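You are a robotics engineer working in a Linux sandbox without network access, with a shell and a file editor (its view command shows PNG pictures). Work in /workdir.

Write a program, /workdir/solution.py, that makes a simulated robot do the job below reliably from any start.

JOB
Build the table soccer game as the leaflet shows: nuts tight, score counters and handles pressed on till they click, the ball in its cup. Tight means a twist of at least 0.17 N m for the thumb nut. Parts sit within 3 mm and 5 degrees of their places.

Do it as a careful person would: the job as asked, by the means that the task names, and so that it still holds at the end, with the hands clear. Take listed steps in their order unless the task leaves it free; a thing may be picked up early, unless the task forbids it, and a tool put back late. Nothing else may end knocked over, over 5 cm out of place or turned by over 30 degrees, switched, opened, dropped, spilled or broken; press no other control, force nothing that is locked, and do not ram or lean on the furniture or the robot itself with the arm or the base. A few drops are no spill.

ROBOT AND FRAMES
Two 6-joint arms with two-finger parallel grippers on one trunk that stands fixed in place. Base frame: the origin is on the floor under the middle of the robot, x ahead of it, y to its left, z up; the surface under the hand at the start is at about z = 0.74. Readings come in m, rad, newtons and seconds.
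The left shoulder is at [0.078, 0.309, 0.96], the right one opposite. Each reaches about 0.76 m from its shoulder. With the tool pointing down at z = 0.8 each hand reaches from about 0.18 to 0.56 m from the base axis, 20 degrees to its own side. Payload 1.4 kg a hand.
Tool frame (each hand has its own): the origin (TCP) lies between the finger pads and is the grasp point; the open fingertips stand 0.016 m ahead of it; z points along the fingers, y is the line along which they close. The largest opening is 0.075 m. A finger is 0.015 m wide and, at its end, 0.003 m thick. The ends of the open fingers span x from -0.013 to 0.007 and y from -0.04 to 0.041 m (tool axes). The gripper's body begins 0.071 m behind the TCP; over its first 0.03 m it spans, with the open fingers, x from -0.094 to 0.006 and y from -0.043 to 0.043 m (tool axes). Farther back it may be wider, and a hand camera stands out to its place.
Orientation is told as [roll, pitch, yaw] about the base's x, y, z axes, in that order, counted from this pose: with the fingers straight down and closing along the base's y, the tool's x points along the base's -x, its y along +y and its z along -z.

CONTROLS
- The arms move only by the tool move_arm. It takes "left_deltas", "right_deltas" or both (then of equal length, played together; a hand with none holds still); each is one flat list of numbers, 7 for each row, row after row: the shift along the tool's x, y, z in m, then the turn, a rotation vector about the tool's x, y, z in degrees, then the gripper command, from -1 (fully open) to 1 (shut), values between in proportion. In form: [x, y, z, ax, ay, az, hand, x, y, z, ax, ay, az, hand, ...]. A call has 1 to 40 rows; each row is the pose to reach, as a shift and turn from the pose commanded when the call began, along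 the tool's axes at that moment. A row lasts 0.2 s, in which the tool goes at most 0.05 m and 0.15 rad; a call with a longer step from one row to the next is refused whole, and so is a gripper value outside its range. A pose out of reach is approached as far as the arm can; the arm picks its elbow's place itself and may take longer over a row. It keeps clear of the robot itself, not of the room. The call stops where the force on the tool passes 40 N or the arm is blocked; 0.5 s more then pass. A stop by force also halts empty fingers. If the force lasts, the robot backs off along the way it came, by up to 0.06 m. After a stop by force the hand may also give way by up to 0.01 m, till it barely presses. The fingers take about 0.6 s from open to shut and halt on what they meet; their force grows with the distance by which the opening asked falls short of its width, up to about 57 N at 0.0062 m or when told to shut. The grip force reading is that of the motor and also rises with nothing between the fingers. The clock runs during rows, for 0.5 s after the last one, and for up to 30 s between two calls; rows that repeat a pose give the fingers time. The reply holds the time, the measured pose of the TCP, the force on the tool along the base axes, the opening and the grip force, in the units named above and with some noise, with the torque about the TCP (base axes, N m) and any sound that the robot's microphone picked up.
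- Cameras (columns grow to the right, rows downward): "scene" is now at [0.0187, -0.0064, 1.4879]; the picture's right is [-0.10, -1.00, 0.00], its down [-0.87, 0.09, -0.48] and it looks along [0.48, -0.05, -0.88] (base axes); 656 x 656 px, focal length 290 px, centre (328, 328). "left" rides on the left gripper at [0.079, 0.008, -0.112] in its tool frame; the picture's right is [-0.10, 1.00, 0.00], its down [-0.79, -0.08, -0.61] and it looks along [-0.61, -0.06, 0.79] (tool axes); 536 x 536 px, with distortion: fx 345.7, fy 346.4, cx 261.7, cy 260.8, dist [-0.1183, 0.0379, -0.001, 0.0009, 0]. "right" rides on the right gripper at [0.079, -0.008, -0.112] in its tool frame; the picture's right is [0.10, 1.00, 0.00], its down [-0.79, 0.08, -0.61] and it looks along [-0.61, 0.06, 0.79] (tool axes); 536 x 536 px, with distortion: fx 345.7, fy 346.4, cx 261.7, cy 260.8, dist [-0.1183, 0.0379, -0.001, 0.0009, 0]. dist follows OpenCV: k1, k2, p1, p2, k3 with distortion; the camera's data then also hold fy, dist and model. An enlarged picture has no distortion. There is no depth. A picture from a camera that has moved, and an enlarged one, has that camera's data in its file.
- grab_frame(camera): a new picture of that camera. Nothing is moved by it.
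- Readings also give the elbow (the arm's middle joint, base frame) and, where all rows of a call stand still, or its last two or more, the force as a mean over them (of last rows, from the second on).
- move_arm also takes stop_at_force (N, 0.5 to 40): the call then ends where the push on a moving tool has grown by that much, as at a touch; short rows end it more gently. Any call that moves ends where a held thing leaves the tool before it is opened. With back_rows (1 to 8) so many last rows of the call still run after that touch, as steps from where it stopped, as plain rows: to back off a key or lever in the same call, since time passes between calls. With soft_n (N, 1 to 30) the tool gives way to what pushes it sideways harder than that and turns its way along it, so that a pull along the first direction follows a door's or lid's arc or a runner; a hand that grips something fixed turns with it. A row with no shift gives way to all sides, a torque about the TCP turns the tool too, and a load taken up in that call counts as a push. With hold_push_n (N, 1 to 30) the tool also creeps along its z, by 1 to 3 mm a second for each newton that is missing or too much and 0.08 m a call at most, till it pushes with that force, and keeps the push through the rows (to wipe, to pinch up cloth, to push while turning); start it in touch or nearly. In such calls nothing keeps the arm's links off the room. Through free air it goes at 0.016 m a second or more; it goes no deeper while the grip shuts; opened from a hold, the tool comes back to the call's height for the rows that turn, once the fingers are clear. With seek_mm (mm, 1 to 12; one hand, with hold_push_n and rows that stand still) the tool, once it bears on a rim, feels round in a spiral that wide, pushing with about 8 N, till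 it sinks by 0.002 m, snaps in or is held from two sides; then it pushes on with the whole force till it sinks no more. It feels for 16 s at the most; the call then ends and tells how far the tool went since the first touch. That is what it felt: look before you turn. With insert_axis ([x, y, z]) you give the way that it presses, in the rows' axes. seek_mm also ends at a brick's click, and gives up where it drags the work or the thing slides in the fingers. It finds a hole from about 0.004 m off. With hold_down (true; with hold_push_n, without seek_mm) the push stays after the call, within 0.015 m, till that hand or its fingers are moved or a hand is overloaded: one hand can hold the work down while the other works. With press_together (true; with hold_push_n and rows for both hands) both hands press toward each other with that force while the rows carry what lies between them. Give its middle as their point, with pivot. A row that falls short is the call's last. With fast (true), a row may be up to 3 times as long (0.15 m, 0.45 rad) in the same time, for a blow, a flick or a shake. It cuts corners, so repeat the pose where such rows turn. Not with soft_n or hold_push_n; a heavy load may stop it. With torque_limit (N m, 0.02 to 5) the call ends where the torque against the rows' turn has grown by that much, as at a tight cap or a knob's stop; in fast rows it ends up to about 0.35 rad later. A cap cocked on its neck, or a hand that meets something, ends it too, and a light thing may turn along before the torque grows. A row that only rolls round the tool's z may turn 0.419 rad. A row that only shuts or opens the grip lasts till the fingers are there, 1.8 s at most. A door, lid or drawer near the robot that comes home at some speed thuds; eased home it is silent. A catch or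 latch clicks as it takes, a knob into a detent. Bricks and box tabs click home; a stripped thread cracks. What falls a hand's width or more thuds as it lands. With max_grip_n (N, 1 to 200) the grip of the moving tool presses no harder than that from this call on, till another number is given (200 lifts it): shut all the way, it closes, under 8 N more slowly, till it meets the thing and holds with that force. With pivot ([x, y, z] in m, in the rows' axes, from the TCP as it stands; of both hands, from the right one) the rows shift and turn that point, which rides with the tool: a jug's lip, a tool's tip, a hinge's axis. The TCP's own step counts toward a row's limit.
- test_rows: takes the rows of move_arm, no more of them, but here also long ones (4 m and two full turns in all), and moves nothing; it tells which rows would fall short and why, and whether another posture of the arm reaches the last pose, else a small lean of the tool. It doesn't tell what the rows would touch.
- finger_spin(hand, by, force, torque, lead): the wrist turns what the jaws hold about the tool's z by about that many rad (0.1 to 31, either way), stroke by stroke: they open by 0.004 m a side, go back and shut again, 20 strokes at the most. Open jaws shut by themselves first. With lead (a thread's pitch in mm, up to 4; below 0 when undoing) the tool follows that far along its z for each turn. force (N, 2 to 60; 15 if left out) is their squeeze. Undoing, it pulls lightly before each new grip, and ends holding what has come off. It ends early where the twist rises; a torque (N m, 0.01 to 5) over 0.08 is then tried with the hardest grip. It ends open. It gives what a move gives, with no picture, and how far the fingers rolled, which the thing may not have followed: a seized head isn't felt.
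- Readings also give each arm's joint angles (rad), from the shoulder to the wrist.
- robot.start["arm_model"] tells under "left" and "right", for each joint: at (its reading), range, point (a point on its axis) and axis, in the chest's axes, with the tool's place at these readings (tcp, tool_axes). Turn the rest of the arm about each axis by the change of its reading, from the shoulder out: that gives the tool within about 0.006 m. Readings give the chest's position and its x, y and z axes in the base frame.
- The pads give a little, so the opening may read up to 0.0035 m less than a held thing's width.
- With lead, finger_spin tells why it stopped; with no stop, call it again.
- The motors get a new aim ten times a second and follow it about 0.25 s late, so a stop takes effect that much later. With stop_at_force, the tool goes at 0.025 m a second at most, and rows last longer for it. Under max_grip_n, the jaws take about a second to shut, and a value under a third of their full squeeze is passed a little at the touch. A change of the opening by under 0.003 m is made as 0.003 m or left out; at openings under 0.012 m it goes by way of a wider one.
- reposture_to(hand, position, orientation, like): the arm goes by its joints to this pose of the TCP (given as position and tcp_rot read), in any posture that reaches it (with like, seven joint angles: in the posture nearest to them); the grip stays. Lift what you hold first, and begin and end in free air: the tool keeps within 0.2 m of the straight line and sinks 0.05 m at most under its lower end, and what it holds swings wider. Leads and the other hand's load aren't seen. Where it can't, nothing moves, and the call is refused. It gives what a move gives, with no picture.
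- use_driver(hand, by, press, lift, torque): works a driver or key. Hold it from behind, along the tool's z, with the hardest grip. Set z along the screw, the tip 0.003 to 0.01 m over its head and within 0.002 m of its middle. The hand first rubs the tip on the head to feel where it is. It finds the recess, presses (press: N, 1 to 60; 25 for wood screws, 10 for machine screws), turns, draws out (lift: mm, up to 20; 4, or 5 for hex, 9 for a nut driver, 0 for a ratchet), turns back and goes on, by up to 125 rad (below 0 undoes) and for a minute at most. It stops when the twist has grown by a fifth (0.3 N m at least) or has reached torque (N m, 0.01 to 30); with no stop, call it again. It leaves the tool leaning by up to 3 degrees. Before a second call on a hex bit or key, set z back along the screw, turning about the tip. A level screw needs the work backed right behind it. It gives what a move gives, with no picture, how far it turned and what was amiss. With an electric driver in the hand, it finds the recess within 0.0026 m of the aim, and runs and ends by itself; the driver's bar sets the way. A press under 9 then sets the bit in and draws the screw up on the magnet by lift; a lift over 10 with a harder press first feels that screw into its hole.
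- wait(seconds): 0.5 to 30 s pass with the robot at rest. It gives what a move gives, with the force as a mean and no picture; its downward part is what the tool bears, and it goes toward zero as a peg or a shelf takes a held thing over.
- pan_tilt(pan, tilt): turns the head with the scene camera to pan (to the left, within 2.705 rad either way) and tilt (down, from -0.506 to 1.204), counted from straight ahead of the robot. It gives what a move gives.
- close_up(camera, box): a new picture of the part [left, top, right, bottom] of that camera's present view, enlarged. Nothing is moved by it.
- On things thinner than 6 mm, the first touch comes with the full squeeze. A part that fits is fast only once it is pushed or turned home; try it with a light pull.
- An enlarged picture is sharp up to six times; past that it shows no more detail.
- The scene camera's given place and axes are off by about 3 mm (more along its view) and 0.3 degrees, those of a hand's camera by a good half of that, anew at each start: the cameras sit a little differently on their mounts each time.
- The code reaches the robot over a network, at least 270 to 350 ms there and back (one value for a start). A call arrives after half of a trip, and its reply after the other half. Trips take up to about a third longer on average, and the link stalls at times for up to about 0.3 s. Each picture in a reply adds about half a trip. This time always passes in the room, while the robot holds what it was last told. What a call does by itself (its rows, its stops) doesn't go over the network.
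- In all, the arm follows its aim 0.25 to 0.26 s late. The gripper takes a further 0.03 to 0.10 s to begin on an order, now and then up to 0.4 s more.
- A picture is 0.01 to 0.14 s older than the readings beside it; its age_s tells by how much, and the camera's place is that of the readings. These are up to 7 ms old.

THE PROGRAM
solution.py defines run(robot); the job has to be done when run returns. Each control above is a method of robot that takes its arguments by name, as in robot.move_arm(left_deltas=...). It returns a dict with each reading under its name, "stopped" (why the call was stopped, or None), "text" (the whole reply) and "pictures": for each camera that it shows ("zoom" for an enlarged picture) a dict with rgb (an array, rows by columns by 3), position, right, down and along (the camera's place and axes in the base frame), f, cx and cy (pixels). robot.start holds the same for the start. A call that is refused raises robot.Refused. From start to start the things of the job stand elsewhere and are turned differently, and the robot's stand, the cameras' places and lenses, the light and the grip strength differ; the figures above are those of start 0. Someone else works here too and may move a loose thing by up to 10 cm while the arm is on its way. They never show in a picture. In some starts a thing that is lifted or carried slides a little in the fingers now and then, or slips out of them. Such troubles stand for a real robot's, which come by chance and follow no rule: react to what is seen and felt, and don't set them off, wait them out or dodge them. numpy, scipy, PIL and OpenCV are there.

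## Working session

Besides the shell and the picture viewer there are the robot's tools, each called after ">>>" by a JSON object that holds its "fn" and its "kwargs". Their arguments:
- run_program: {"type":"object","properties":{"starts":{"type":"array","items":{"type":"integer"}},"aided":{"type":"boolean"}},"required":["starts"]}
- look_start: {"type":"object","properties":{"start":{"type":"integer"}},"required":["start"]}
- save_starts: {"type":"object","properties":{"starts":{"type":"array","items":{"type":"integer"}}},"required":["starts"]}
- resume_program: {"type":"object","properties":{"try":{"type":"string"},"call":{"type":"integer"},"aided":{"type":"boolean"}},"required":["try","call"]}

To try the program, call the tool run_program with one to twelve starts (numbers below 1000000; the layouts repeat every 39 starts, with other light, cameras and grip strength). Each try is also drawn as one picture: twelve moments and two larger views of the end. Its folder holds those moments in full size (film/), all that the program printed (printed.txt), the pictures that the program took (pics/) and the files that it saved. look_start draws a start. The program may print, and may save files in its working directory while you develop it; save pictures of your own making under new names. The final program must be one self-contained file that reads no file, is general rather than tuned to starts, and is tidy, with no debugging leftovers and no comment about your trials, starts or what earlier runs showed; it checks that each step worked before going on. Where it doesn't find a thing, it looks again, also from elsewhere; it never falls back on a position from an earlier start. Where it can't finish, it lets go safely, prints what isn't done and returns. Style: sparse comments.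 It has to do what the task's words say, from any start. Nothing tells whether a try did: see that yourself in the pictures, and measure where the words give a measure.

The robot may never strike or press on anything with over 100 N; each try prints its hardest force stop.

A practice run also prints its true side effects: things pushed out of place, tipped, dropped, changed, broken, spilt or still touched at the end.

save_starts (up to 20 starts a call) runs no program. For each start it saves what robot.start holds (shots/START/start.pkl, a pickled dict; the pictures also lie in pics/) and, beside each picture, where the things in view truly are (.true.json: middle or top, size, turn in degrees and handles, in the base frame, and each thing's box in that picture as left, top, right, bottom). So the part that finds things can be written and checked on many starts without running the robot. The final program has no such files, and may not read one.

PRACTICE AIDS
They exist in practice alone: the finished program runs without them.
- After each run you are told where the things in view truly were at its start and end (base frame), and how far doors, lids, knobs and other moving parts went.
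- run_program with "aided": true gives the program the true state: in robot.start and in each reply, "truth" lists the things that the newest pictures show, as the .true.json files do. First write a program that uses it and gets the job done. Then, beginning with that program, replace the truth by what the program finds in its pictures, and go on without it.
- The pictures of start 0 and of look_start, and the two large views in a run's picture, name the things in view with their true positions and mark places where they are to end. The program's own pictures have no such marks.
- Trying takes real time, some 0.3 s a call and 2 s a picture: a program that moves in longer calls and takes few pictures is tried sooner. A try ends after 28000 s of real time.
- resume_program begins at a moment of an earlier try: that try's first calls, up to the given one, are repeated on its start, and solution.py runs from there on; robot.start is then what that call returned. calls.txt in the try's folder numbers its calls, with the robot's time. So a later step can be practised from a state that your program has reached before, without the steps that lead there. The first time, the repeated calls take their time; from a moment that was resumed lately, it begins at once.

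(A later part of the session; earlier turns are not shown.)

```bash
cd /workdir && cat src/a_base.py src/a_kin.py src/b_solid.py src/c_parts.py src/c_tints.py src/c_types.py
```

```text
"""Builds the table soccer game with two arms, guided by the hand cameras."""
import functools
import itertools

import cv2
import numpy as np
from scipy.spatial.transform import Rotation

MM = 1e-3
TABLE = 0.74
X, Y, Z = np.eye(3)
DOWN = np.diag([-1.0, 1.0, -1.0])
norm = np.linalg.norm
rad = np.radians


# ---------------------------------------------------------------- frames

def turn(w):
    return cv2.Rodrigues(np.asarray(w, float))[0]


def rotvec(R):
    return Rotation.from_matrix(R).as_rotvec()


def frame(p=(0, 0, 0), R=None):
    T = np.eye(4)
    T[:3, 3] = p
    if R is not None:
        T[:3, :3] = R
    return T


def flat(x, y, yaw, z=TABLE):
    return frame((x, y, z), turn(Z * yaw))


def inv(T):
    return frame(-T[:3, :3].T @ T[:3, 3], T[:3, :3].T)


def put(T, P):
    return np.asarray(P, float) @ T[:3, :3].T + T[:3, 3]


def shifted(T, d):
    return frame(T[:3, 3] + d, T[:3, :3])


def nudge(T, v):
    return T @ frame(v[:3], turn(v[3:]))


def gap(A, B):
    """The shift and turn, in A's axes, that lead from A to B."""
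    D = inv(A) @ B
    return np.r_[D[:3, 3], rotvec(D[:3, :3])]


def yaw_of(T):
    return np.arctan2(T[1, 0], T[0, 0])


def wrap(a):
    return (a + np.pi) % (2 * np.pi) - np.pi


def unit(v):
    return v / np.maximum(norm(v, axis=-1, keepdims=True), 1e-12)


# ---------------------------------------------------------------- arm geometry

BASE = {"left": np.array([0.06, 0.3, 0.96]), "right": np.array([0.06, -0.3, 0.96])}
SHOULDER, UPPER, FORE, BEND, WRIST = 0.02, 0.264, 0.2522, 0.24, 0.0738
HAND = np.array([0.0443, 0.0, 0.1664])
LOW = np.array([-2.5, -1.53, BEND, -1.535, -1.535, -2.059])
HIGH = np.array([2.5, 2.05, 3.05, 1.535, 1.535, 2.059])


def joints(side, T):
    """Joint angles for tool poses; the elbow's falls below its limit where they are out of reach."""
    R = T[..., :3, :3]
    d = T[..., :3, 3] - R @ HAND - BASE[side]
    a = np.arctan2(d[..., 1], d[..., 0])
    ca, sa = np.cos(a)[..., None], np.sin(a)[..., None]
    R = R @ DOWN
    m0, m1, m2 = ca * R[..., 0, :] + sa * R[..., 1, :], ca * R[..., 1, :] - sa * R[..., 0, :], R[..., 2, :]
    pitch = np.arctan2(m0[..., 2], m2[..., 2])
    r = np.hypot(d[..., 0], d[..., 1]) - SHOULDER + WRIST * np.sin(pitch)
    z = d[..., 2] + WRIST * np.cos(pitch)
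    k = (r * r + z * z - UPPER ** 2 - FORE ** 2) / (2 * UPPER * FORE)
    e = np.arccos(np.clip(k, -1, 1))
    lift = np.arctan2(r, z) - np.arctan2(FORE * np.sin(e), UPPER + FORE * np.cos(e))
    return np.stack([a, lift, e + BEND - np.maximum(k - 1, 0), np.pi + pitch - lift - e - BEND,
                     -np.arcsin(np.clip(m1[..., 2], -1, 1)), np.arctan2(m1[..., 0], m1[..., 1])], -1)


def links(side, q):
    """The joints' axes and places, and the tool's pose."""
    A = turn(Z * q[0])
    out, across = A[:, 0], A[:, 1]
    shoulder = BASE[side] + SHOULDER * out
    elbow = shoulder + UPPER * (np.sin(q[1]) * out + np.cos(q[1]) * Z)
    fore = q[1] + q[2] - BEND
    wrist = elbow + FORE * (np.sin(fore) * out + np.cos(fore) * Z)
    P = A @ turn(Y * (q[1] + q[2] + q[3] - np.pi))
    centre = wrist - WRIST * P[:, 2]
    R = P @ turn(X * q[4]) @ turn(Z * q[5]) @ DOWN
    axes = np.array([Z, across, across, across, P[:, 0], -R[:, 2]])
    return axes, np.array([BASE[side], shoulder, elbow, wrist, centre, centre]), frame(centre + R @ HAND, R)


def weight_torques(axes, at, T):
    masses = [(1, 1.2, (at[1] + at[2]) / 2), (2, 1.0, (at[2] + at[3]) / 2), (3, 0.8, (at[3] + at[4]) / 2),
              (5, 0.8, put(T, (-0.04, 0, -0.11)))]
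    return sum(np.sum(np.cross(p - at, -9.8 * m * Z) * axes, 1) * (np.arange(6) <= i) for i, m, p in masses)


# ---------------------------------------------------------------- solid models (dimensions in mm)

def box(x0, x1, y0, y1, z0, z1):
    return np.array([[(x0, y0, z), (x1, y0, z), (x1, y1, z), (x0, y1, z)] for z in (z0, z1)], float)


def lathe(profile, at=(0, 0, 0), axis=2, sides=16):
    """A convex body of revolution from (height, radius) pairs."""
    a = (np.arange(sides) + 0.5) * 2 * np.pi / sides
    rings = np.array([np.c_[r * np.cos(a), r * np.sin(a), np.full(sides, h)] for h, r in profile])
    return np.roll(rings, axis - 2, axis=2) + at


def circle(r, at=(0, 0, 0), axis=2, sides=24):
    ring = lathe([(0, r)], at, axis, sides)[0]
    return list(zip(ring, np.roll(ring, -1, 0)))


def outline(*corners):
    return list(zip(corners[:-1], corners[1:]))


class Body:
    """Convex solids, with sample points on their edges and on marks drawn on them."""

    def __init__(self, solids, marks=(), stripes=(), step=4.0):
        self.solids = [np.asarray(s, float) * MM for s in solids]
        planes, self.first, edges = [], [], []
        for s in self.solids:
            mid, nxt = s.mean((0, 1)), np.roll(s, -1, 1)
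            side = unit(np.cross(nxt[1:] - s[:-1], s[1:] - nxt[:-1]))
            side *= np.sign(np.sum(side * (s[:-1] + nxt[1:] - 2 * mid), -1))[..., None]
            caps = [unit(np.cross(r[1] - r[0], r[2] - r[0])) for r in (s[0], s[-1])]
            caps = [n * np.sign(n @ (r[0] - mid)) for n, r in zip(caps, (s[0], s[-1]))]
            normals = np.r_[side.reshape(-1, 3), caps]
            self.first.append(sum(map(len, planes)))
            planes.append(np.c_[normals, -(s.reshape(-1, 3) @ normals.T).max(0)])
            bands = [np.tile(caps[0], (s.shape[1], 1)), *side, np.tile(caps[1], (s.shape[1], 1))]
            for i, ring in enumerate(s):
                edges += zip(ring, nxt[i], bands[i], bands[i + 1], itertools.repeat(0))
                if i:
                    edges += zip(s[i - 1], ring, bands[i], np.roll(bands[i], 1, 0), itertools.repeat(0))
        self.planes = np.concatenate(planes)
        for kind, lines in ((1, marks), (2, stripes)):
            edges += [(np.array(a) * MM, np.array(b) * MM, Z, Z, kind) for a, b in lines]
        rows = []
        for a, b, n1, n2, kind in edges:
            n = int(norm(b - a) / (step * MM) + 0.613) or 1
            rows += [np.r_[a + (b - a) * (i + 0.5) / n, unit(b - a), n1, n2, kind, norm(b - a) / n]
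                     for i in range(n)]
        rows = np.array(rows)
        p, n1, n2 = rows[:, :3], rows[:, 6:9], rows[:, 9:12]
        covered = self.inside(p + (n1 - n2) * 2e-4) != self.inside(p + (n2 - n1) * 2e-4)
        buried = self.inside(p + (n1 + n2) * 2e-4)
        square = np.abs(np.sum(n1 * n2, 1)) < 0.1
        rows = rows[(rows[:, 12] > 0) | ~(buried | (covered & square))]
        self.p, self.dir, self.n1, self.n2 = (rows[:, i:i + 3] for i in (0, 3, 6, 9))
        self.kind, self.length = rows[:, 12].astype(int), rows[:, 13]
        self.sharp = np.sum(self.n1 * self.n2, 1) < 0.3
        self.corners = np.concatenate([s.reshape(-1, 3) for s in self.solids])
        self.low, self.high = self.corners.min(0), self.corners.max(0)

    def distance(self, P):
        """A lower bound of each point's distance from the body; negative inside."""
        s = P @ self.planes[:, :3].T + self.planes[:, 3]
        return np.maximum.reduceat(s, self.first, 1).min(1)

    def inside(self, P):
        return self.distance(P) < 0

    def hides(self, P, eye, grow):
        sp = (P @ self.planes[:, :3].T + (self.planes[:, 3] - grow)).astype(np.float32)
        se = (self.planes[:, :3] @ eye + self.planes[:, 3] - grow).astype(np.float32)
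        t = sp / (sp - se + 1e-12)
        enter = np.where(sp > 0, np.where(se > 0, 2, t), 0)
        leave = np.where((se > 0) & (sp <= 0), t, 1)
        return (np.maximum.reduceat(enter, self.first, 1) < np.minimum.reduceat(leave, self.first, 1)).any(1)

    def seen(self, eye):
        """The samples that form a visible edge from this eye point, and which of them are outlines."""
        v = eye - self.p
        f1, f2 = np.sum(v * self.n1, 1) > 0, np.sum(v * self.n2, 1) > 0
        i = np.flatnonzero((f1 != f2) | (self.sharp & f1) | (self.kind > 0))
        i = i[~self.hides(self.p[i], eye, -0.15 * MM)]
        return i, (f1 != f2)[i]


@functools.lru_cache(None)
def hand_at(width, camera=True):
    """Fingers, gripper body and camera in the tool's frame, at this opening."""
    solids = [box(-96, 6, -45, 45, -100, -62), box(-78, -10, -34, 34, -240, -100)]
    solids += [box(-10, 98, -24, 24, -134, -98)] * camera
    for s in (1, -1):
        def ring(z, x0, x1, thick):
            inner, outer = s * width / 2, s * (width / 2 + thick)
            return [(x0, inner, z), (x1, inner, z), (x1, outer, z), (x0, outer, z)]
        solids += [[ring(16, -12, 2, 3), ring(-25, -52, 4, 16)],
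                   [ring(-25, -52, 4, 16), ring(-48, -96, 5, 26), ring(-71, -96, 6, 26)]]
    return Body(solids, step=10)


def sphere(r, at, sides=16):
    return lathe([(r * np.sin(a), r * np.cos(a)) for a in np.linspace(-1.35, 1.35, sides // 2)], at, sides=sides)


def slotted_wall(span, slots, bottom, top):
    cuts = [-span] + [x + e * 3.8 for x in slots for e in (-1, 1)] + [span]
    return [box(-span, span, 83, 95, 0, bottom)] + [box(a, b, 83, 95, bottom, top) for a, b in zip(cuts[::2], cuts[1::2])]


def mirrored(solids, *axes):
    for axis in axes:
        solids = solids + [np.asarray(s) * (1 - 2 * np.eye(3)[axis]) for s in solids]
    return solids


SLOTS = (-100, -34, 34, 100)
CUP = (-163.8, -68)


def case_body():
    z = 10.2
    solids = [box(-150, 150, -83, 83, 0, 10), lathe([(28, 12.8), (35.7, 12.8)], (*CUP, 0))]
    solids += mirrored(slotted_wall(150, SLOTS, 47, 54), 1)
    solids += mirrored([box(150, 172.5, -40, 40, 0, 10), box(172.5, 175.5, -40, 40, 0, 17.5)], 0)
    solids += mirrored([box(138, 150, 31, 83, 0, 54), lathe([(54, 3), (76.5, 3), (78, 2)], (132, 89, 0), sides=12),
                        lathe([(54, 2.3), (62, 1.5)], (144, 42, 0), sides=12)], 0, 1)
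    marks = circle(7.9, (*CUP, 35.7))
    stripes = outline((132, 76.7, z), (-132, 76.7, z), (-132, -76.7, z), (132, -76.7, z), (132, 76.7, z))
    stripes += [((0, -76.7, z), (0, 76.7, z))] + circle(24.4, (0, 0, z), sides=48)
    for s in (1, -1):
        stripes += outline((s * 132, 39.5, z), (s * 99.9, 39.5, z), (s * 99.9, -39.5, z), (s * 132, -39.5, z))
        marks += [((s * 138, -83, z), (s * 138, 83, z)), ((-138, s * 83, z), (138, s * 83, z))]
    return Body(solids, marks, stripes)


def goal_body():
    solids = [box(12, 15, -27.2, 27.2, 0, 40), box(-15, 12, -27.2, 27.2, 37, 40), box(-15, -12, -27.2, 27.2, 30, 37)]
    solids += mirrored([box(-15, 15, 27.2, 30, 0, 40), box(-2, 1.2, 30, 36, 0, 40)], 1)
    net = outline(*[(x, y, 40.2) for x, y in ((-9.6, 22.8), (9.6, 22.8), (9.6, -22.8), (-9.6, -22.8), (-9.6, 22.8))])
    return Body([s - [0, 0, 20] for s in solids], np.array(net) - [0, 0, 20], step=3)


def rod_solids(men):
    """The coloured solids and the others; the bare end points along y."""
    painted = [lathe([(-122, 4), (-113, 4)], axis=1, sides=12)]
    plain = [lathe([(-113, 3), (149.5, 3)], axis=1, sides=12)] + mirrored([lathe([(63, 6), (69, 6)], axis=1, sides=12)], 1)
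    for y in ((-46, 0, 46) if men == 3 else (-28, 28)):
        painted += [box(-4.9, 4.9, y - 7.3, y + 7.3, -11.7, 6.9), sphere(5, (0, y, 13), 10),
                    box(-3.7, 3.7, y - 5.6, y + 5.6, -35.6, -30)]
        plain += [box(-3.8, 3.8, y - 5.5, y + 5.5, -30, -11.7)]
    return painted, plain


def counter_solids():
    painted = [box(-6.5, 6.5, -48, 48, 0, 9)] + mirrored([box(-4, 4, 29, 33, 9, 23)], 1)
    beads = [lathe([(y - 3, 4.5), (y - 1.5, 5.8), (y + 1.5, 5.8), (y + 3, 4.5)], (0, 0, 17), 1, 10) for y in range(-14, 15, 7)]
    return painted + beads[::2], beads[1::2]


# ---------------------------------------------------------------- colours, each from 0 to 1

def above(x, level, soft):
    return np.clip((x - level) / soft + 0.5, 0, 1)


def ratios(c):
    r, g, b = np.moveaxis(c + 6, -1, 0)
    return np.log(r / g), np.log(g / b), c.max(-1)


def green(c):
    rg, gb, light = ratios(c)
    return above(-rg, 0.2, 0.1) * above(gb, 0.1, 0.1) * above(light, 35, 10)


def red(c):
    rg, gb, light = ratios(c)
    return above(rg, 0.75, 0.2) * above(rg - 2 * gb, 0.2, 0.2) * above(light, 55, 20)


def blue(c):
    rg, gb, light = ratios(c)
    return above(-rg - gb, 0.5, 0.2) * above(-gb, 0.2, 0.1) * above(light, 45, 20)


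def dark(c):
    rg, gb, light = ratios(c)
    return above(-light, -125, 30) * above(-np.abs(rg + gb), -0.25, 0.15) * above(-np.abs(rg), -0.18, 0.1)


def white(c):
    rg, gb, light = ratios(c)
    return above(light, 120, 40) * above(-np.abs(rg + gb), -0.2, 0.1) * above(-np.abs(rg), -0.15, 0.1)


def brown(c):
    rg, gb, light = ratios(c)
    return above(rg - gb, 0.1, 0.1) * above(rg, 0.2, 0.1) * above(-rg, -0.8, 0.2) * above(-light, -170, 40)


def orange(c):
    rg, gb, light = ratios(c)
    return above(gb, 0.85, 0.25) * above(rg, 0.2, 0.1) * above(light, 140, 40)


# ---------------------------------------------------------------- kinds of things

CELL, CORNER, GRID = 0.0025, np.array([0.1, -0.7]), (300, 570)
CELLS = np.stack(np.meshgrid(*map(np.arange, GRID), indexing="ij"), -1) * CELL + CORNER
HALF = {axis: turn(np.pi * v) for axis, v in zip("xyz", (X, Y, Z))}


class Kind:
    """A body, its coloured patches, the ways it can lie, and the turns that leave it the same."""

    def __init__(self, name, body, patches, rests=((0, 0, 0),), twins=(), yaws=24):
        self.name, self.body, self.yaws = name, body, yaws
        self.patches = [(tint, body.solids if solids is None else [s * MM for s in solids]) for tint, solids in patches]
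        self.tint = self.patches[0][0] if patches[0][1] is None else None
        self.twins = [np.eye(4)] + [frame(R=R) for R in twins]
        self.rests = [frame(Z * -(body.corners @ turn(rad(w))[2]).min(), turn(rad(w))) for w in rests]
        self.radius = norm(body.corners, axis=1).max()

    def headings(self, rest):
        up = self.rests[rest][2, :3]
        repeats = sum(np.allclose(S[:3, :3] @ up, up) for S in self.twins)
        return np.arange(max(self.yaws // repeats, 1)) * 2 * np.pi / self.yaws

    @functools.lru_cache(600)
    def stencils(self, rest, yaw):
        """For each colour: its height, and weights that favour it on the body and not beside it."""
        T, half, result = flat(0, 0, yaw, 0) @ self.rests[rest], int(self.radius / CELL) + 5, []
        for tint, solids in self.patches:
            mask, solids = np.zeros((2 * half + 1,) * 2, np.uint8), [put(T, s.reshape(-1, 3)) for s in solids]
            for s in solids:
                cv2.fillConvexPoly(mask, cv2.convexHull(np.int32((s[:, 1::-1] / CELL + half) * 8)), 1, shift=3)
            band = cv2.dilate(mask, np.ones((7, 7))) - cv2.dilate(mask, np.ones((3, 3)))
            level = 0.75 * np.median([s[:, 2].max() for s in solids]) + 0.25 * min(s[:, 2].min() for s in solids)
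            result.append((tint, level, np.float32(mask / mask.sum() - 0.8 * band / band.sum()) / len(self.patches)))
        return result


def rod_kind(team, men):
    painted, plain = rod_solids(men)
    return Kind(f"{team.__name__} {'attack' if men == 3 else 'defense'} rod", Body(painted + plain),
                [(team, painted)], [(0, 86, 0), (0, -86, 0)], yaws=60)


def counter_kind(team):
    painted, plain = counter_solids()
    return Kind(f"{team.__name__} score counter", Body(painted + plain, circle(2.6, (0, 42, 9.1)) + circle(2.6, (0, -42, 9.1)), step=3),
                [(team, painted)], [(0, 0, 0), (0, 90, 0)], [HALF["z"]], 48)


def rack_kinds():
    wood = mirrored(slotted_wall(90, RACKED, 42, 49), 1) + mirrored([box(31, 40, -83, 83, 0, 7)], 0)
    rods = [[[s + [x, 0, 45] for s in group] for group in rod_solids(men)] for x, men in zip(RACKED, (3, 2, 2, 3))]
    full = Body(wood + [s for rod in rods for group in rod for s in group], step=5)
    patches = [(blue, rods[0][0] + rods[1][0]), (red, rods[2][0] + rods[3][0])]
    return Kind("rack", Body(wood), patches), Kind("rack", full, patches, yaws=60)


RACKED = (-67.5, -22.5, 22.5, 67.5)
RACK, FULL_RACK = rack_kinds()
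CASE = Kind("case", case_body(), [(green, [box(-138, 138, -83, 83, 9, 10)]), (red, [box(-132, -100, -39, 39, 9, 10)]),
                                  (blue, [box(100, 132, -39, 39, 9, 10)])], yaws=60)
GOAL = Kind("goal", goal_body(), [(white, None)], [(0, 0, 0), (0, 90, 0), (0, -90, 0), (180, 0, 0)])
RODS = [rod_kind(blue, 3), rod_kind(blue, 2), rod_kind(red, 2), rod_kind(red, 3)]
RAIL = Kind("side rail", Body([box(-150, 150, -9, 9, -6, 6)],
                              [e for x in (132, -132) for z in (6.05, -6.05) for e in circle(3.7, (x, 0, z))]),
            [(brown, None)], [(0, 0, 0), (90, 0, 0)], HALF.values(), 90)
NUT = Kind("thumb nut", Body([lathe([(-6, 11.6), (-5, 12.3), (4.5, 12.3), (6, 11)], sides=24)],
                             circle(3.35, (0, 0, 6.05)) + circle(3.35, (0, 0, -6.05)), step=2),
           [(dark, None)], yaws=1)
RING = Kind("ring", Body([lathe([(-5, 16.5), (5, 16.5)], sides=24)], circle(8, (0, 0, 5.05)), step=2), [(dark, None)], yaws=1)
HANDLE = Kind("handle", Body([lathe([(-31, 8.6), (-27.7, 10.84), (27.7, 10.84), (31, 8.6)], axis=1, sides=8)], step=2),
              [(dark, None)], twins=[turn(Y * k * np.pi / 4) for k in range(1, 8)])
COUNTERS = [counter_kind(red), counter_kind(blue)]
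BALL = Kind("ball", Body([sphere(11.1, (0, 0, 0), 24)], step=2), [(orange, None)], yaws=1)
```

```bash
cd /workdir && cat src/d_fit.py src/e_arm.py
```

```text
# ---------------------------------------------------------------- fitting models to pictures

class View:
    """A picture without distortion, its camera's pose and what may hide things in it."""

    def __init__(self, picture, pose, screens=()):
        self.rgb = picture["rgb"]
        self.image = cv2.GaussianBlur(self.rgb.astype(np.float32), (0, 0), 0.7)
        self.f = picture["f"]
        self.centre = np.array([picture["cx"], picture["cy"]]) - 0.5
        self.size = np.array(self.rgb.shape[1::-1])
        self.pose = pose
        self.screens = list(screens)

    def pixels(self, P):
        q = put(inv(self.pose), P)
        return q[..., :2] / np.maximum(q[..., 2:], 1e-3) * self.f + self.centre

    def rays(self, uv):
        d = (np.asarray(uv, float) - self.centre) / self.f
        return np.concatenate([d, np.ones_like(d[..., :1])], -1) @ self.pose[:3, :3].T

    def on_level(self, uv, z):
        d, eye = self.rays(uv), self.pose[:3, 3]
        return eye + d * ((z - eye[2]) / np.minimum(d[..., 2:], -1e-3))

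    def shows(self, P, others=(), border=3):
        uv = self.pixels(P)
        ok = np.all((uv > border) & (uv < self.size - 1 - border), 1)
        for body, T, grow in [*self.screens, *others]:
            Ti = inv(T)
            if ok.any():
                ok[ok] = ~body.hides(put(Ti, P[ok]), put(Ti, self.pose[:3, 3]), grow)
        return ok

    def sample(self, uv):
        grid = np.float32(uv).reshape(len(uv), -1, 2)
        out = cv2.remap(self.image, grid, None, cv2.INTER_LINEAR, borderMode=cv2.BORDER_REPLICATE)
        return out.reshape(uv.shape[:-1] + (-1,))

    def shadow(self, bodies):
        """Which pixels are covered by these bodies, each grown by its margin."""
        mask = np.zeros(self.rgb.shape[:2], np.uint8)
        for body, T, grow in bodies:
            for solid in body.solids:
                q = put(inv(self.pose) @ T, solid.reshape(-1, 3))
                if q[:, 2].max() > 0.02:
                    uv = np.clip(q[:, :2] / np.maximum(q[:, 2:], 0.02) * self.f + self.centre, -3000, 3000)
                    hull = cv2.convexHull(np.int32(uv * 8))
                    cv2.fillConvexPoly(mask, hull, 1, shift=3)
                    if grow > 0:
                        width = 2 * grow * self.f / max(q[:, 2].mean(), 0.05)
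                        cv2.polylines(mask, [hull], True, 1, int(width) + 1, shift=3)
        return mask > 0

    def from_above(self, values, level, far=0.62):
        """Pixel values laid out on the table's grid, as if they lay at this height."""
        lens = np.array([[self.f, 0, self.centre[0]], [0, self.f, self.centre[1]], [0, 0, 1]])
        grid = np.array([[0, CELL, CORNER[0]], [CELL, 0, CORNER[1]], [0, 0, TABLE + level], [0, 0, 1]])
        H = lens @ inv(self.pose)[:3] @ grid
        plan = cv2.warpPerspective(np.float32(values), H, GRID[::-1], flags=cv2.INTER_LINEAR | cv2.WARP_INVERSE_MAP)
        depth = H[2, 0] * np.arange(GRID[1]) + H[2, 1] * np.arange(GRID[0])[:, None] + H[2, 2]
        return plan * ((depth > 0.05) & (depth < far))


def edge_samples(view, body, T, others):
    """Visible edge samples: index, pixel, outward normal, outline flag, pixels per step of the body."""
    i, rim = body.seen(put(inv(T), view.pose[:3, 3]))
    ok = view.shows(put(T, body.p[i]), others)
    i, rim = i[ok], rim[ok]
    C = inv(view.pose) @ T
    q, d = put(C, body.p[i]), body.dir[i] @ C[:3, :3].T
    along = d[:, :2] - q[:, :2] / q[:, 2:] * d[:, 2:]
    n = unit(along)[:, ::-1] * [1, -1]
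    g = np.c_[n, -np.sum(n * q[:, :2], 1) / q[:, 2]] * (view.f / q[:, 2:]) @ C[:3, :3]
    side = np.where(np.sum(g * (body.n1[i] + body.n2[i]), 1) < 0, -1, 1)[:, None]
    n, g = n * side, g * side
    span = norm(along, axis=1) * body.length[i] * view.f / q[:, 2]
    uv = q[:, :2] / q[:, 2:] * view.f + view.centre
    return i, uv, n, rim, np.c_[g, np.cross(body.p[i], g)], np.minimum(span / 6, 1)


def edge_candidates(view, uv, n, stripe, rim, reach, tint):
    """The likeliest edge places along each normal, and their strengths from 0 to 1."""
    s = np.arange(-reach - 4, reach + 5)
    grid = uv[:, None, None] + s[:, None, None] * n[:, None, None] + \
        np.array([-1.5, 0, 1.5])[:, None] * (n[:, ::-1] * [1, -1])[:, None, None]
    patch = view.sample(grid)
    line = patch.mean(2)
    across = norm(patch[:, 4:-4, 2] - patch[:, 4:-4, 0], axis=-1) / 1.5
    strength = norm(line[:, 5:-3] - line[:, 3:-5], axis=-1)
    if stripe.any():
        pale = line[stripe].min(2)
        strength[stripe] = 1.5 * (2 * pale[:, 4:-4] - pale[:, 7:-1] - pale[:, 1:-7]
                                  - np.abs(pale[:, 7:-1] - pale[:, 1:-7]) * 0.7)
    mid, before, after = strength[:, 1:-1], strength[:, :-2], strength[:, 2:]
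    place = s[5:-5] + np.clip(0.5 * (before - after) / np.minimum(before + after - 2 * mid, -1e-3), -0.5, 0.5)
    net = np.maximum(mid - across[:, 1:-1] - 5, 0) * ((mid >= before) & (mid > after))
    power = net / (net + 25)
    if tint is not None:
        own = tint(line)
        inner, outer = own[:, 3:-7], own[:, 7:-3]
        power *= np.where(rim[:, None], inner * (1 - 0.7 * outer), 0.5 * np.maximum(inner, outer))
    best = np.argsort(-power, 1)[:, :5]
    return np.take_along_axis(place, best, 1), np.take_along_axis(power, best, 1)


class Fit:
    def __init__(self, pose, score=0.0, count=0.0, spread=None):
        self.pose, self.score, self.count = pose, score, count
        self.spread = np.eye(6) if spread is None else spread

    def doubt(self, point=(0, 0, 0)):
        """How far this point of the body may be off."""
        J = np.c_[np.eye(3), np.cross(np.eye(3), point).T]
        return np.sqrt(np.trace(J @ self.spread @ J.T))


def loose(mm, degrees):
    """A covariance of shifts and turns about a body's own axes."""
    return np.diag(np.r_[np.ones(3) * mm * MM, rad(np.ones(3) * degrees)] ** 2 + 1e-12)


def fit(views, body, T0, spread, others=(), tint=None, rounds=3):
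    """The pose near T0 at which the body's edges best meet those in the pictures."""
    root = np.linalg.cholesky(spread + 1e-14 * np.eye(6))
    rng = np.random.default_rng(1)
    z = np.zeros(6)
    for k in range(rounds):
        T, found = nudge(T0, root @ z), []
        for view in views:
            i, uv, n, rim, J, weight = edge_samples(view, body, T, others)
            if len(i) < 6:
                continue
            J = J @ root
            reach = int(np.clip(2.5 * np.percentile(norm(J, axis=1), 80) + 3, 6, 48)) if k == 0 else 7
            weight = weight * np.where(body.kind[i] == 2, 2, 1)
            found.append((J, weight, *edge_candidates(view, uv, n, body.kind[i] == 2, rim, reach, tint)))
        if not found:
            return Fit(T0, spread=spread)
        J, weight, place, power = (np.concatenate(a) for a in zip(*found))
        place = place + (J @ z)[:, None]

        def match(zs, blur):
            d = place - (zs @ J.T)[..., None]
            return power * np.exp(-0.5 * (d / blur) ** 2), d

        def merit(zs, blur):
            return match(zs, blur)[0].max(-1) @ weight - 0.5 * np.sum(zs ** 2, -1)

        def settle(z, blurs):
            for blur in blurs:
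                like, d = match(z, blur)
                like = like / (like.sum(1, keepdims=True) + 0.15) * (weight * 0.5 / blur ** 2)[:, None]
                H = J.T @ (J * like.sum(1)[:, None]) + np.eye(6)
                z = z + np.linalg.solve(H, J.T @ np.sum(like * d, 1) - z)
            return z, H

        if k == 0:
            wide = np.clip(np.median(norm(J, axis=1)) / 3, 1.5, 5)
            zs = np.r_[[z], rng.normal(size=(250, 6)) * 1.1]
            zs = np.r_[[z], zs[np.argsort(-merit(zs, wide))[:5]]]
            zs = np.array([settle(s, np.geomspace(wide, 1, 9))[0] for s in zs])
            z = zs[np.argmax(merit(zs, 1.2))]
        z, H = settle(z, (1.5, 1.0, 0.8, 0.7, 0.7))
    hit = np.minimum(match(z, 1.2)[0].max(1) / 0.4, 1)
    return Fit(nudge(T0, root @ z), hit @ weight / weight.sum(), hit @ weight, root @ np.linalg.inv(H) @ root.T)


# ---------------------------------------------------------------- moving an arm

STIFFNESS = np.array([80.0, 80.0, 80.0, 10.0, 10.0, 10.0])
FRICTION = rad([[0.28, 0.6, 0.55, 0.3, 0.3, 0.3], [-0.28, -0.9, -0.6, -0.4, -0.3, -0.3]])
SAG = rad([0, 0.05, 0.05, 0.38, 0.38, 0.38])
USUAL = np.r_[np.zeros(13), rad(-0.85), -0.002, -0.002]
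OPEN = 0.075
LIMB = Body([box(-45, 300, -50, 50, -50, 80)], step=100)


def camera_pose(picture):
    u, _, v = np.linalg.svd(np.array([picture["right"], picture["down"], picture["along"]]).T)
    return frame(picture["position"], u @ v)


def roomy(side, T):
    """Whether the hand and its camera keep away from the robot's own body."""
    points = T @ np.array([[0, 0.09, -0.0443], [0, 0, 0], [0, -0.115, -0.17], [1, 1, 1]])
    x, y = points[..., 0, :], points[..., 1, :]
    return np.all((np.hypot(x - BASE[side][0], y - BASE[side][1]) > 0.15) & (x > 0.15), -1)


class Arm:
    """One arm. Poses are true ones; q holds joint readings, and aim the joint angles last commanded.

    errors: six joint offsets, the camera's shift and turn, the base's tilt and height, the wrist's offset.
    """

    def __init__(self, robot, side):
        self.robot, self.side = robot, side
        self.errors = USUAL
        self.friction = FRICTION.copy()
        self.opening = OPEN
        self.lens = robot.start["pictures"][side]
        self.read(robot.start)
        self.aim, self.exact = self.q, False
        self.mount = inv(links(side, self.q)[2]) @ camera_pose(self.lens)

    def read(self, reply):
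        R = Rotation.from_euler("xyz", reply[self.side + "_tcp_rot"]).as_matrix() @ DOWN
        self.q = joints(self.side, frame(reply[self.side + "_position"], R))
        self.width = reply[self.side + "_grip_width"]
        self.reply = reply

    def bend(self, q):
        return self.errors[:6] + SAG * weight_torques(*links(self.side, q))

    @property
    def footing(self):
        return frame(BASE[self.side] + Z * self.errors[14], turn([*self.errors[12:14], 0])) @ frame(-BASE[self.side])

    def pose_at(self, q):
        axes, _, T = links(self.side, q + self.bend(q))
        return self.footing @ shifted(T, axes[4] * self.errors[15])

    def reading_for(self, T):
        T = inv(self.footing) @ T
        axes = links(self.side, joints(self.side, T))[0]
        q = joints(self.side, shifted(T, -axes[4] * self.errors[15]))
        return q - self.bend(q - self.errors[:6])

    def slack(self, T):
        """How far the nearest joint stays from its limit, in rad."""
        q = joints(self.side, inv(self.footing) @ T)
        straight = q[..., 2] - BEND - max(self.errors[2], 0)
        q = q - self.errors[:6]
        room = np.minimum(q - LOW, HIGH - q)
        room[..., 2] = np.minimum(0.4 * (straight - 0.1), HIGH[2] - q[..., 2])
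        return room.min(-1)

    @property
    def pose(self):
        return self.pose_at(self.q)

    @property
    def eye(self):
        return nudge(self.mount, self.errors[6:12])

    @property
    def hand(self):
        return hand_at(round(self.width / MM))

    def paced(self, path, pace=1.0):
        """Rows along a joint path that start and end gently."""
        poses = [links(self.side, q)[2] for q in path]
        steps = np.array([gap(a, b) for a, b in zip(poses, poses[1:])])
        cost = np.max([norm(steps[:, :3], axis=1) / 0.04, norm(steps[:, 3:], axis=1) / 0.115,
                       np.abs(np.diff(path, axis=0)).max(1) / 0.16], 0)
        s = np.r_[0, np.cumsum(cost / pace + 1e-9)]
        for n in itertools.count(2):
            speed = np.minimum(1, np.minimum(np.arange(1, n + 1) * 0.45, (np.arange(n, 0, -1) - 0.55) * 0.4))
            if speed.sum() >= s[-1]:
                at = np.cumsum(speed) * s[-1] / speed.sum()
                return list(np.array([np.interp(at, s, joint) for joint in np.transpose(path)]).T)

    def line(self, A, B, pace=1.0):
        step = np.r_[B[:3, 3] - A[:3, 3], rotvec(A[:3, :3].T @ B[:3, :3])]
        n = 2 + int(norm(step[:3]) / 0.02 + norm(step[3:]) / 0.1)
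        return self.paced([self.reading_for(frame(A[:3, 3] + t * step[:3], A[:3, :3] @ turn(t * step[3:])))
                           for t in np.linspace(0, 1, n)], pace)

    def leading(self, path):
        """Commands that run ahead of a path by what friction holds each joint back."""
        last, ahead, aims = self.q, np.clip(self.aim - self.q, *self.friction[::-1] * 1.3), []
        for q in path:
            moving = np.abs(q - last) > rad(0.04)
            ahead = np.where(moving, np.where(q > last, *self.friction), ahead)
            last = np.where(moving, q, last)
            aims.append(last + ahead)
        return aims

    def rows(self, aims):
        start = links(self.side, self.aim)[2]
        steps = np.array([gap(start, links(self.side, q)[2]) for q in aims])
        grip = np.full(len(aims), np.clip(1 - 2 * self.opening / OPEN, -1, 1))
        return np.c_[steps[:, :3], np.degrees(steps[:, 3:]), grip].ravel().tolist()

    def send(self, aims, **options):
        for i in range(0, len(aims), 40):
            self.read(self.robot.move_arm(**{self.side + "_deltas": self.rows(aims[i:i + 40])}, **options))
            self.aim = aims[i:i + 40][-1]
            if self.reply["stopped"] or "out of reach" in self.reply["text"]:
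                self.aim, self.exact = self.q, False
                return False
        return True

    def anchor(self):
        """Makes the commanded pose known again after a move that was cut short."""
        T = links(self.side, self.q)[2]
        try:
            reply = self.robot.reposture_to(
                hand=self.side, position=T[:3, 3].tolist(), like=self.reply[self.side + "_joint angles"],
                orientation=Rotation.from_matrix(T[:3, :3] @ DOWN).as_euler("xyz").tolist())
        except self.robot.Refused:
            return
        self.aim, self.exact = self.q, True
        self.read(reply)

    def follow(self, path, rest=1, free=True, **options):
        before = ([self.q] * 3 + path)[-4]
        aims = self.leading(path)
        done = self.send(aims + aims[-1:] * rest, **options)
        if done and free and rest:
            slid = path[-1] - before
            for way, sign in enumerate((1, -1)):
                seen = (sign * slid > rad(0.15)) & (sign * slid < rad(2.5))
                lag = FRICTION[way] + np.clip(self.aim - self.q - FRICTION[way], -rad(0.6), rad(0.6))
                self.friction[way] += 0.5 * seen * (lag - self.friction[way])
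        return done

    def glide(self, T, pace=1.0, **options):
        return self.follow(self.line(self.pose, T, pace), **options)

    def swing(self, T, **options):
        return self.follow(self.paced(np.linspace(self.q, self.reading_for(T), 12)), **options)

    def grip(self, opening, **options):
        self.opening = opening
        return self.send([self.aim], **options)

    def lifted(self, T, rise):
        """This pose raised, and drawn toward the shoulder as far as the reach demands."""
        T = shifted(T, Z * rise)
        for _ in range(12):
            if self.reading_for(T)[2] - BEND > 0.15:
                break
            T = shifted(T, unit((BASE[self.side] - put(T, -HAND)) * [1, 1, 0]) * 0.004)
        return T

    def bulk(self):
        """The bodies that make up this arm where it stands."""
        axes, at, T = links(self.side, self.q + self.bend(self.q))
        limbs = [frame(a, np.transpose([unit(b - a), axes[1], np.cross(unit(b - a), axes[1])]))
                 for a, b in (at[1:3], at[2:4])]
        return [(self.hand, T, 8 * MM)] + [(LIMB, L, 8 * MM) for L in limbs]

    def snap(self, points=None, margin=12):
        """An enlarged picture that takes in these points, or the whole view."""
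        lens, size = self.lens, len(self.lens["rgb"])
        middle, half = np.full(2, size / 2), size / 2
        if points is not None:
            q = put(inv(self.pose @ self.eye), points)
            xy = np.clip(q[:, :2] / np.maximum(q[:, 2:], 0.01), -1, 1)
            r2 = np.sum(xy ** 2, 1, keepdims=True)
            uv = xy * (1 + lens["dist"][0] * r2 + lens["dist"][1] * r2 ** 2) * lens["f"] + [lens["cx"], lens["cy"]]
            low, high = np.clip(uv.min(0) - margin, 0, size), np.clip(uv.max(0) + margin, 0, size)
            half = max((high - low).max() / 2, size / 10)
            middle = np.clip((low + high) / 2, half, size - half)
        box = np.clip(np.r_[middle - half, middle + half], 0, size).round().tolist()
        picture = self.robot.close_up(camera=self.side, box=box)["pictures"]["zoom"]
        self.q = joints(self.side, camera_pose(picture) @ inv(self.mount))
        return picture

    def viewpoints(self, target, distance, slants=(0, 15, 30, 45, 55), yaws=range(-180, 180, 15)):
        """Tool poses from which the camera sees a point clear of the fingers, the handiest first."""
        ray = np.array([-np.sin(rad(18)), 0, np.cos(rad(18))])
        R = np.array([turn(Z * rad(yaw)) @ turn(Y * rad(18 - slant)) @ DOWN for slant in slants for yaw in yaws])
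        T = np.tile(np.eye(4), (len(R), 1, 1))
        T[:, :3, :3], T[:, :3, 3] = R, target - R @ (ray * distance + self.mount[:3, 3])
        cost = norm((joints(self.side, T) - self.q) * [1.5, 1, 1, 1, 1, 1], axis=1)
        cost += np.repeat(slants, len(yaws)) / 25
        T = T[np.argsort(cost)]
        return T[(self.slack(T) > 0.08) & roomy(self.side, T)]
```

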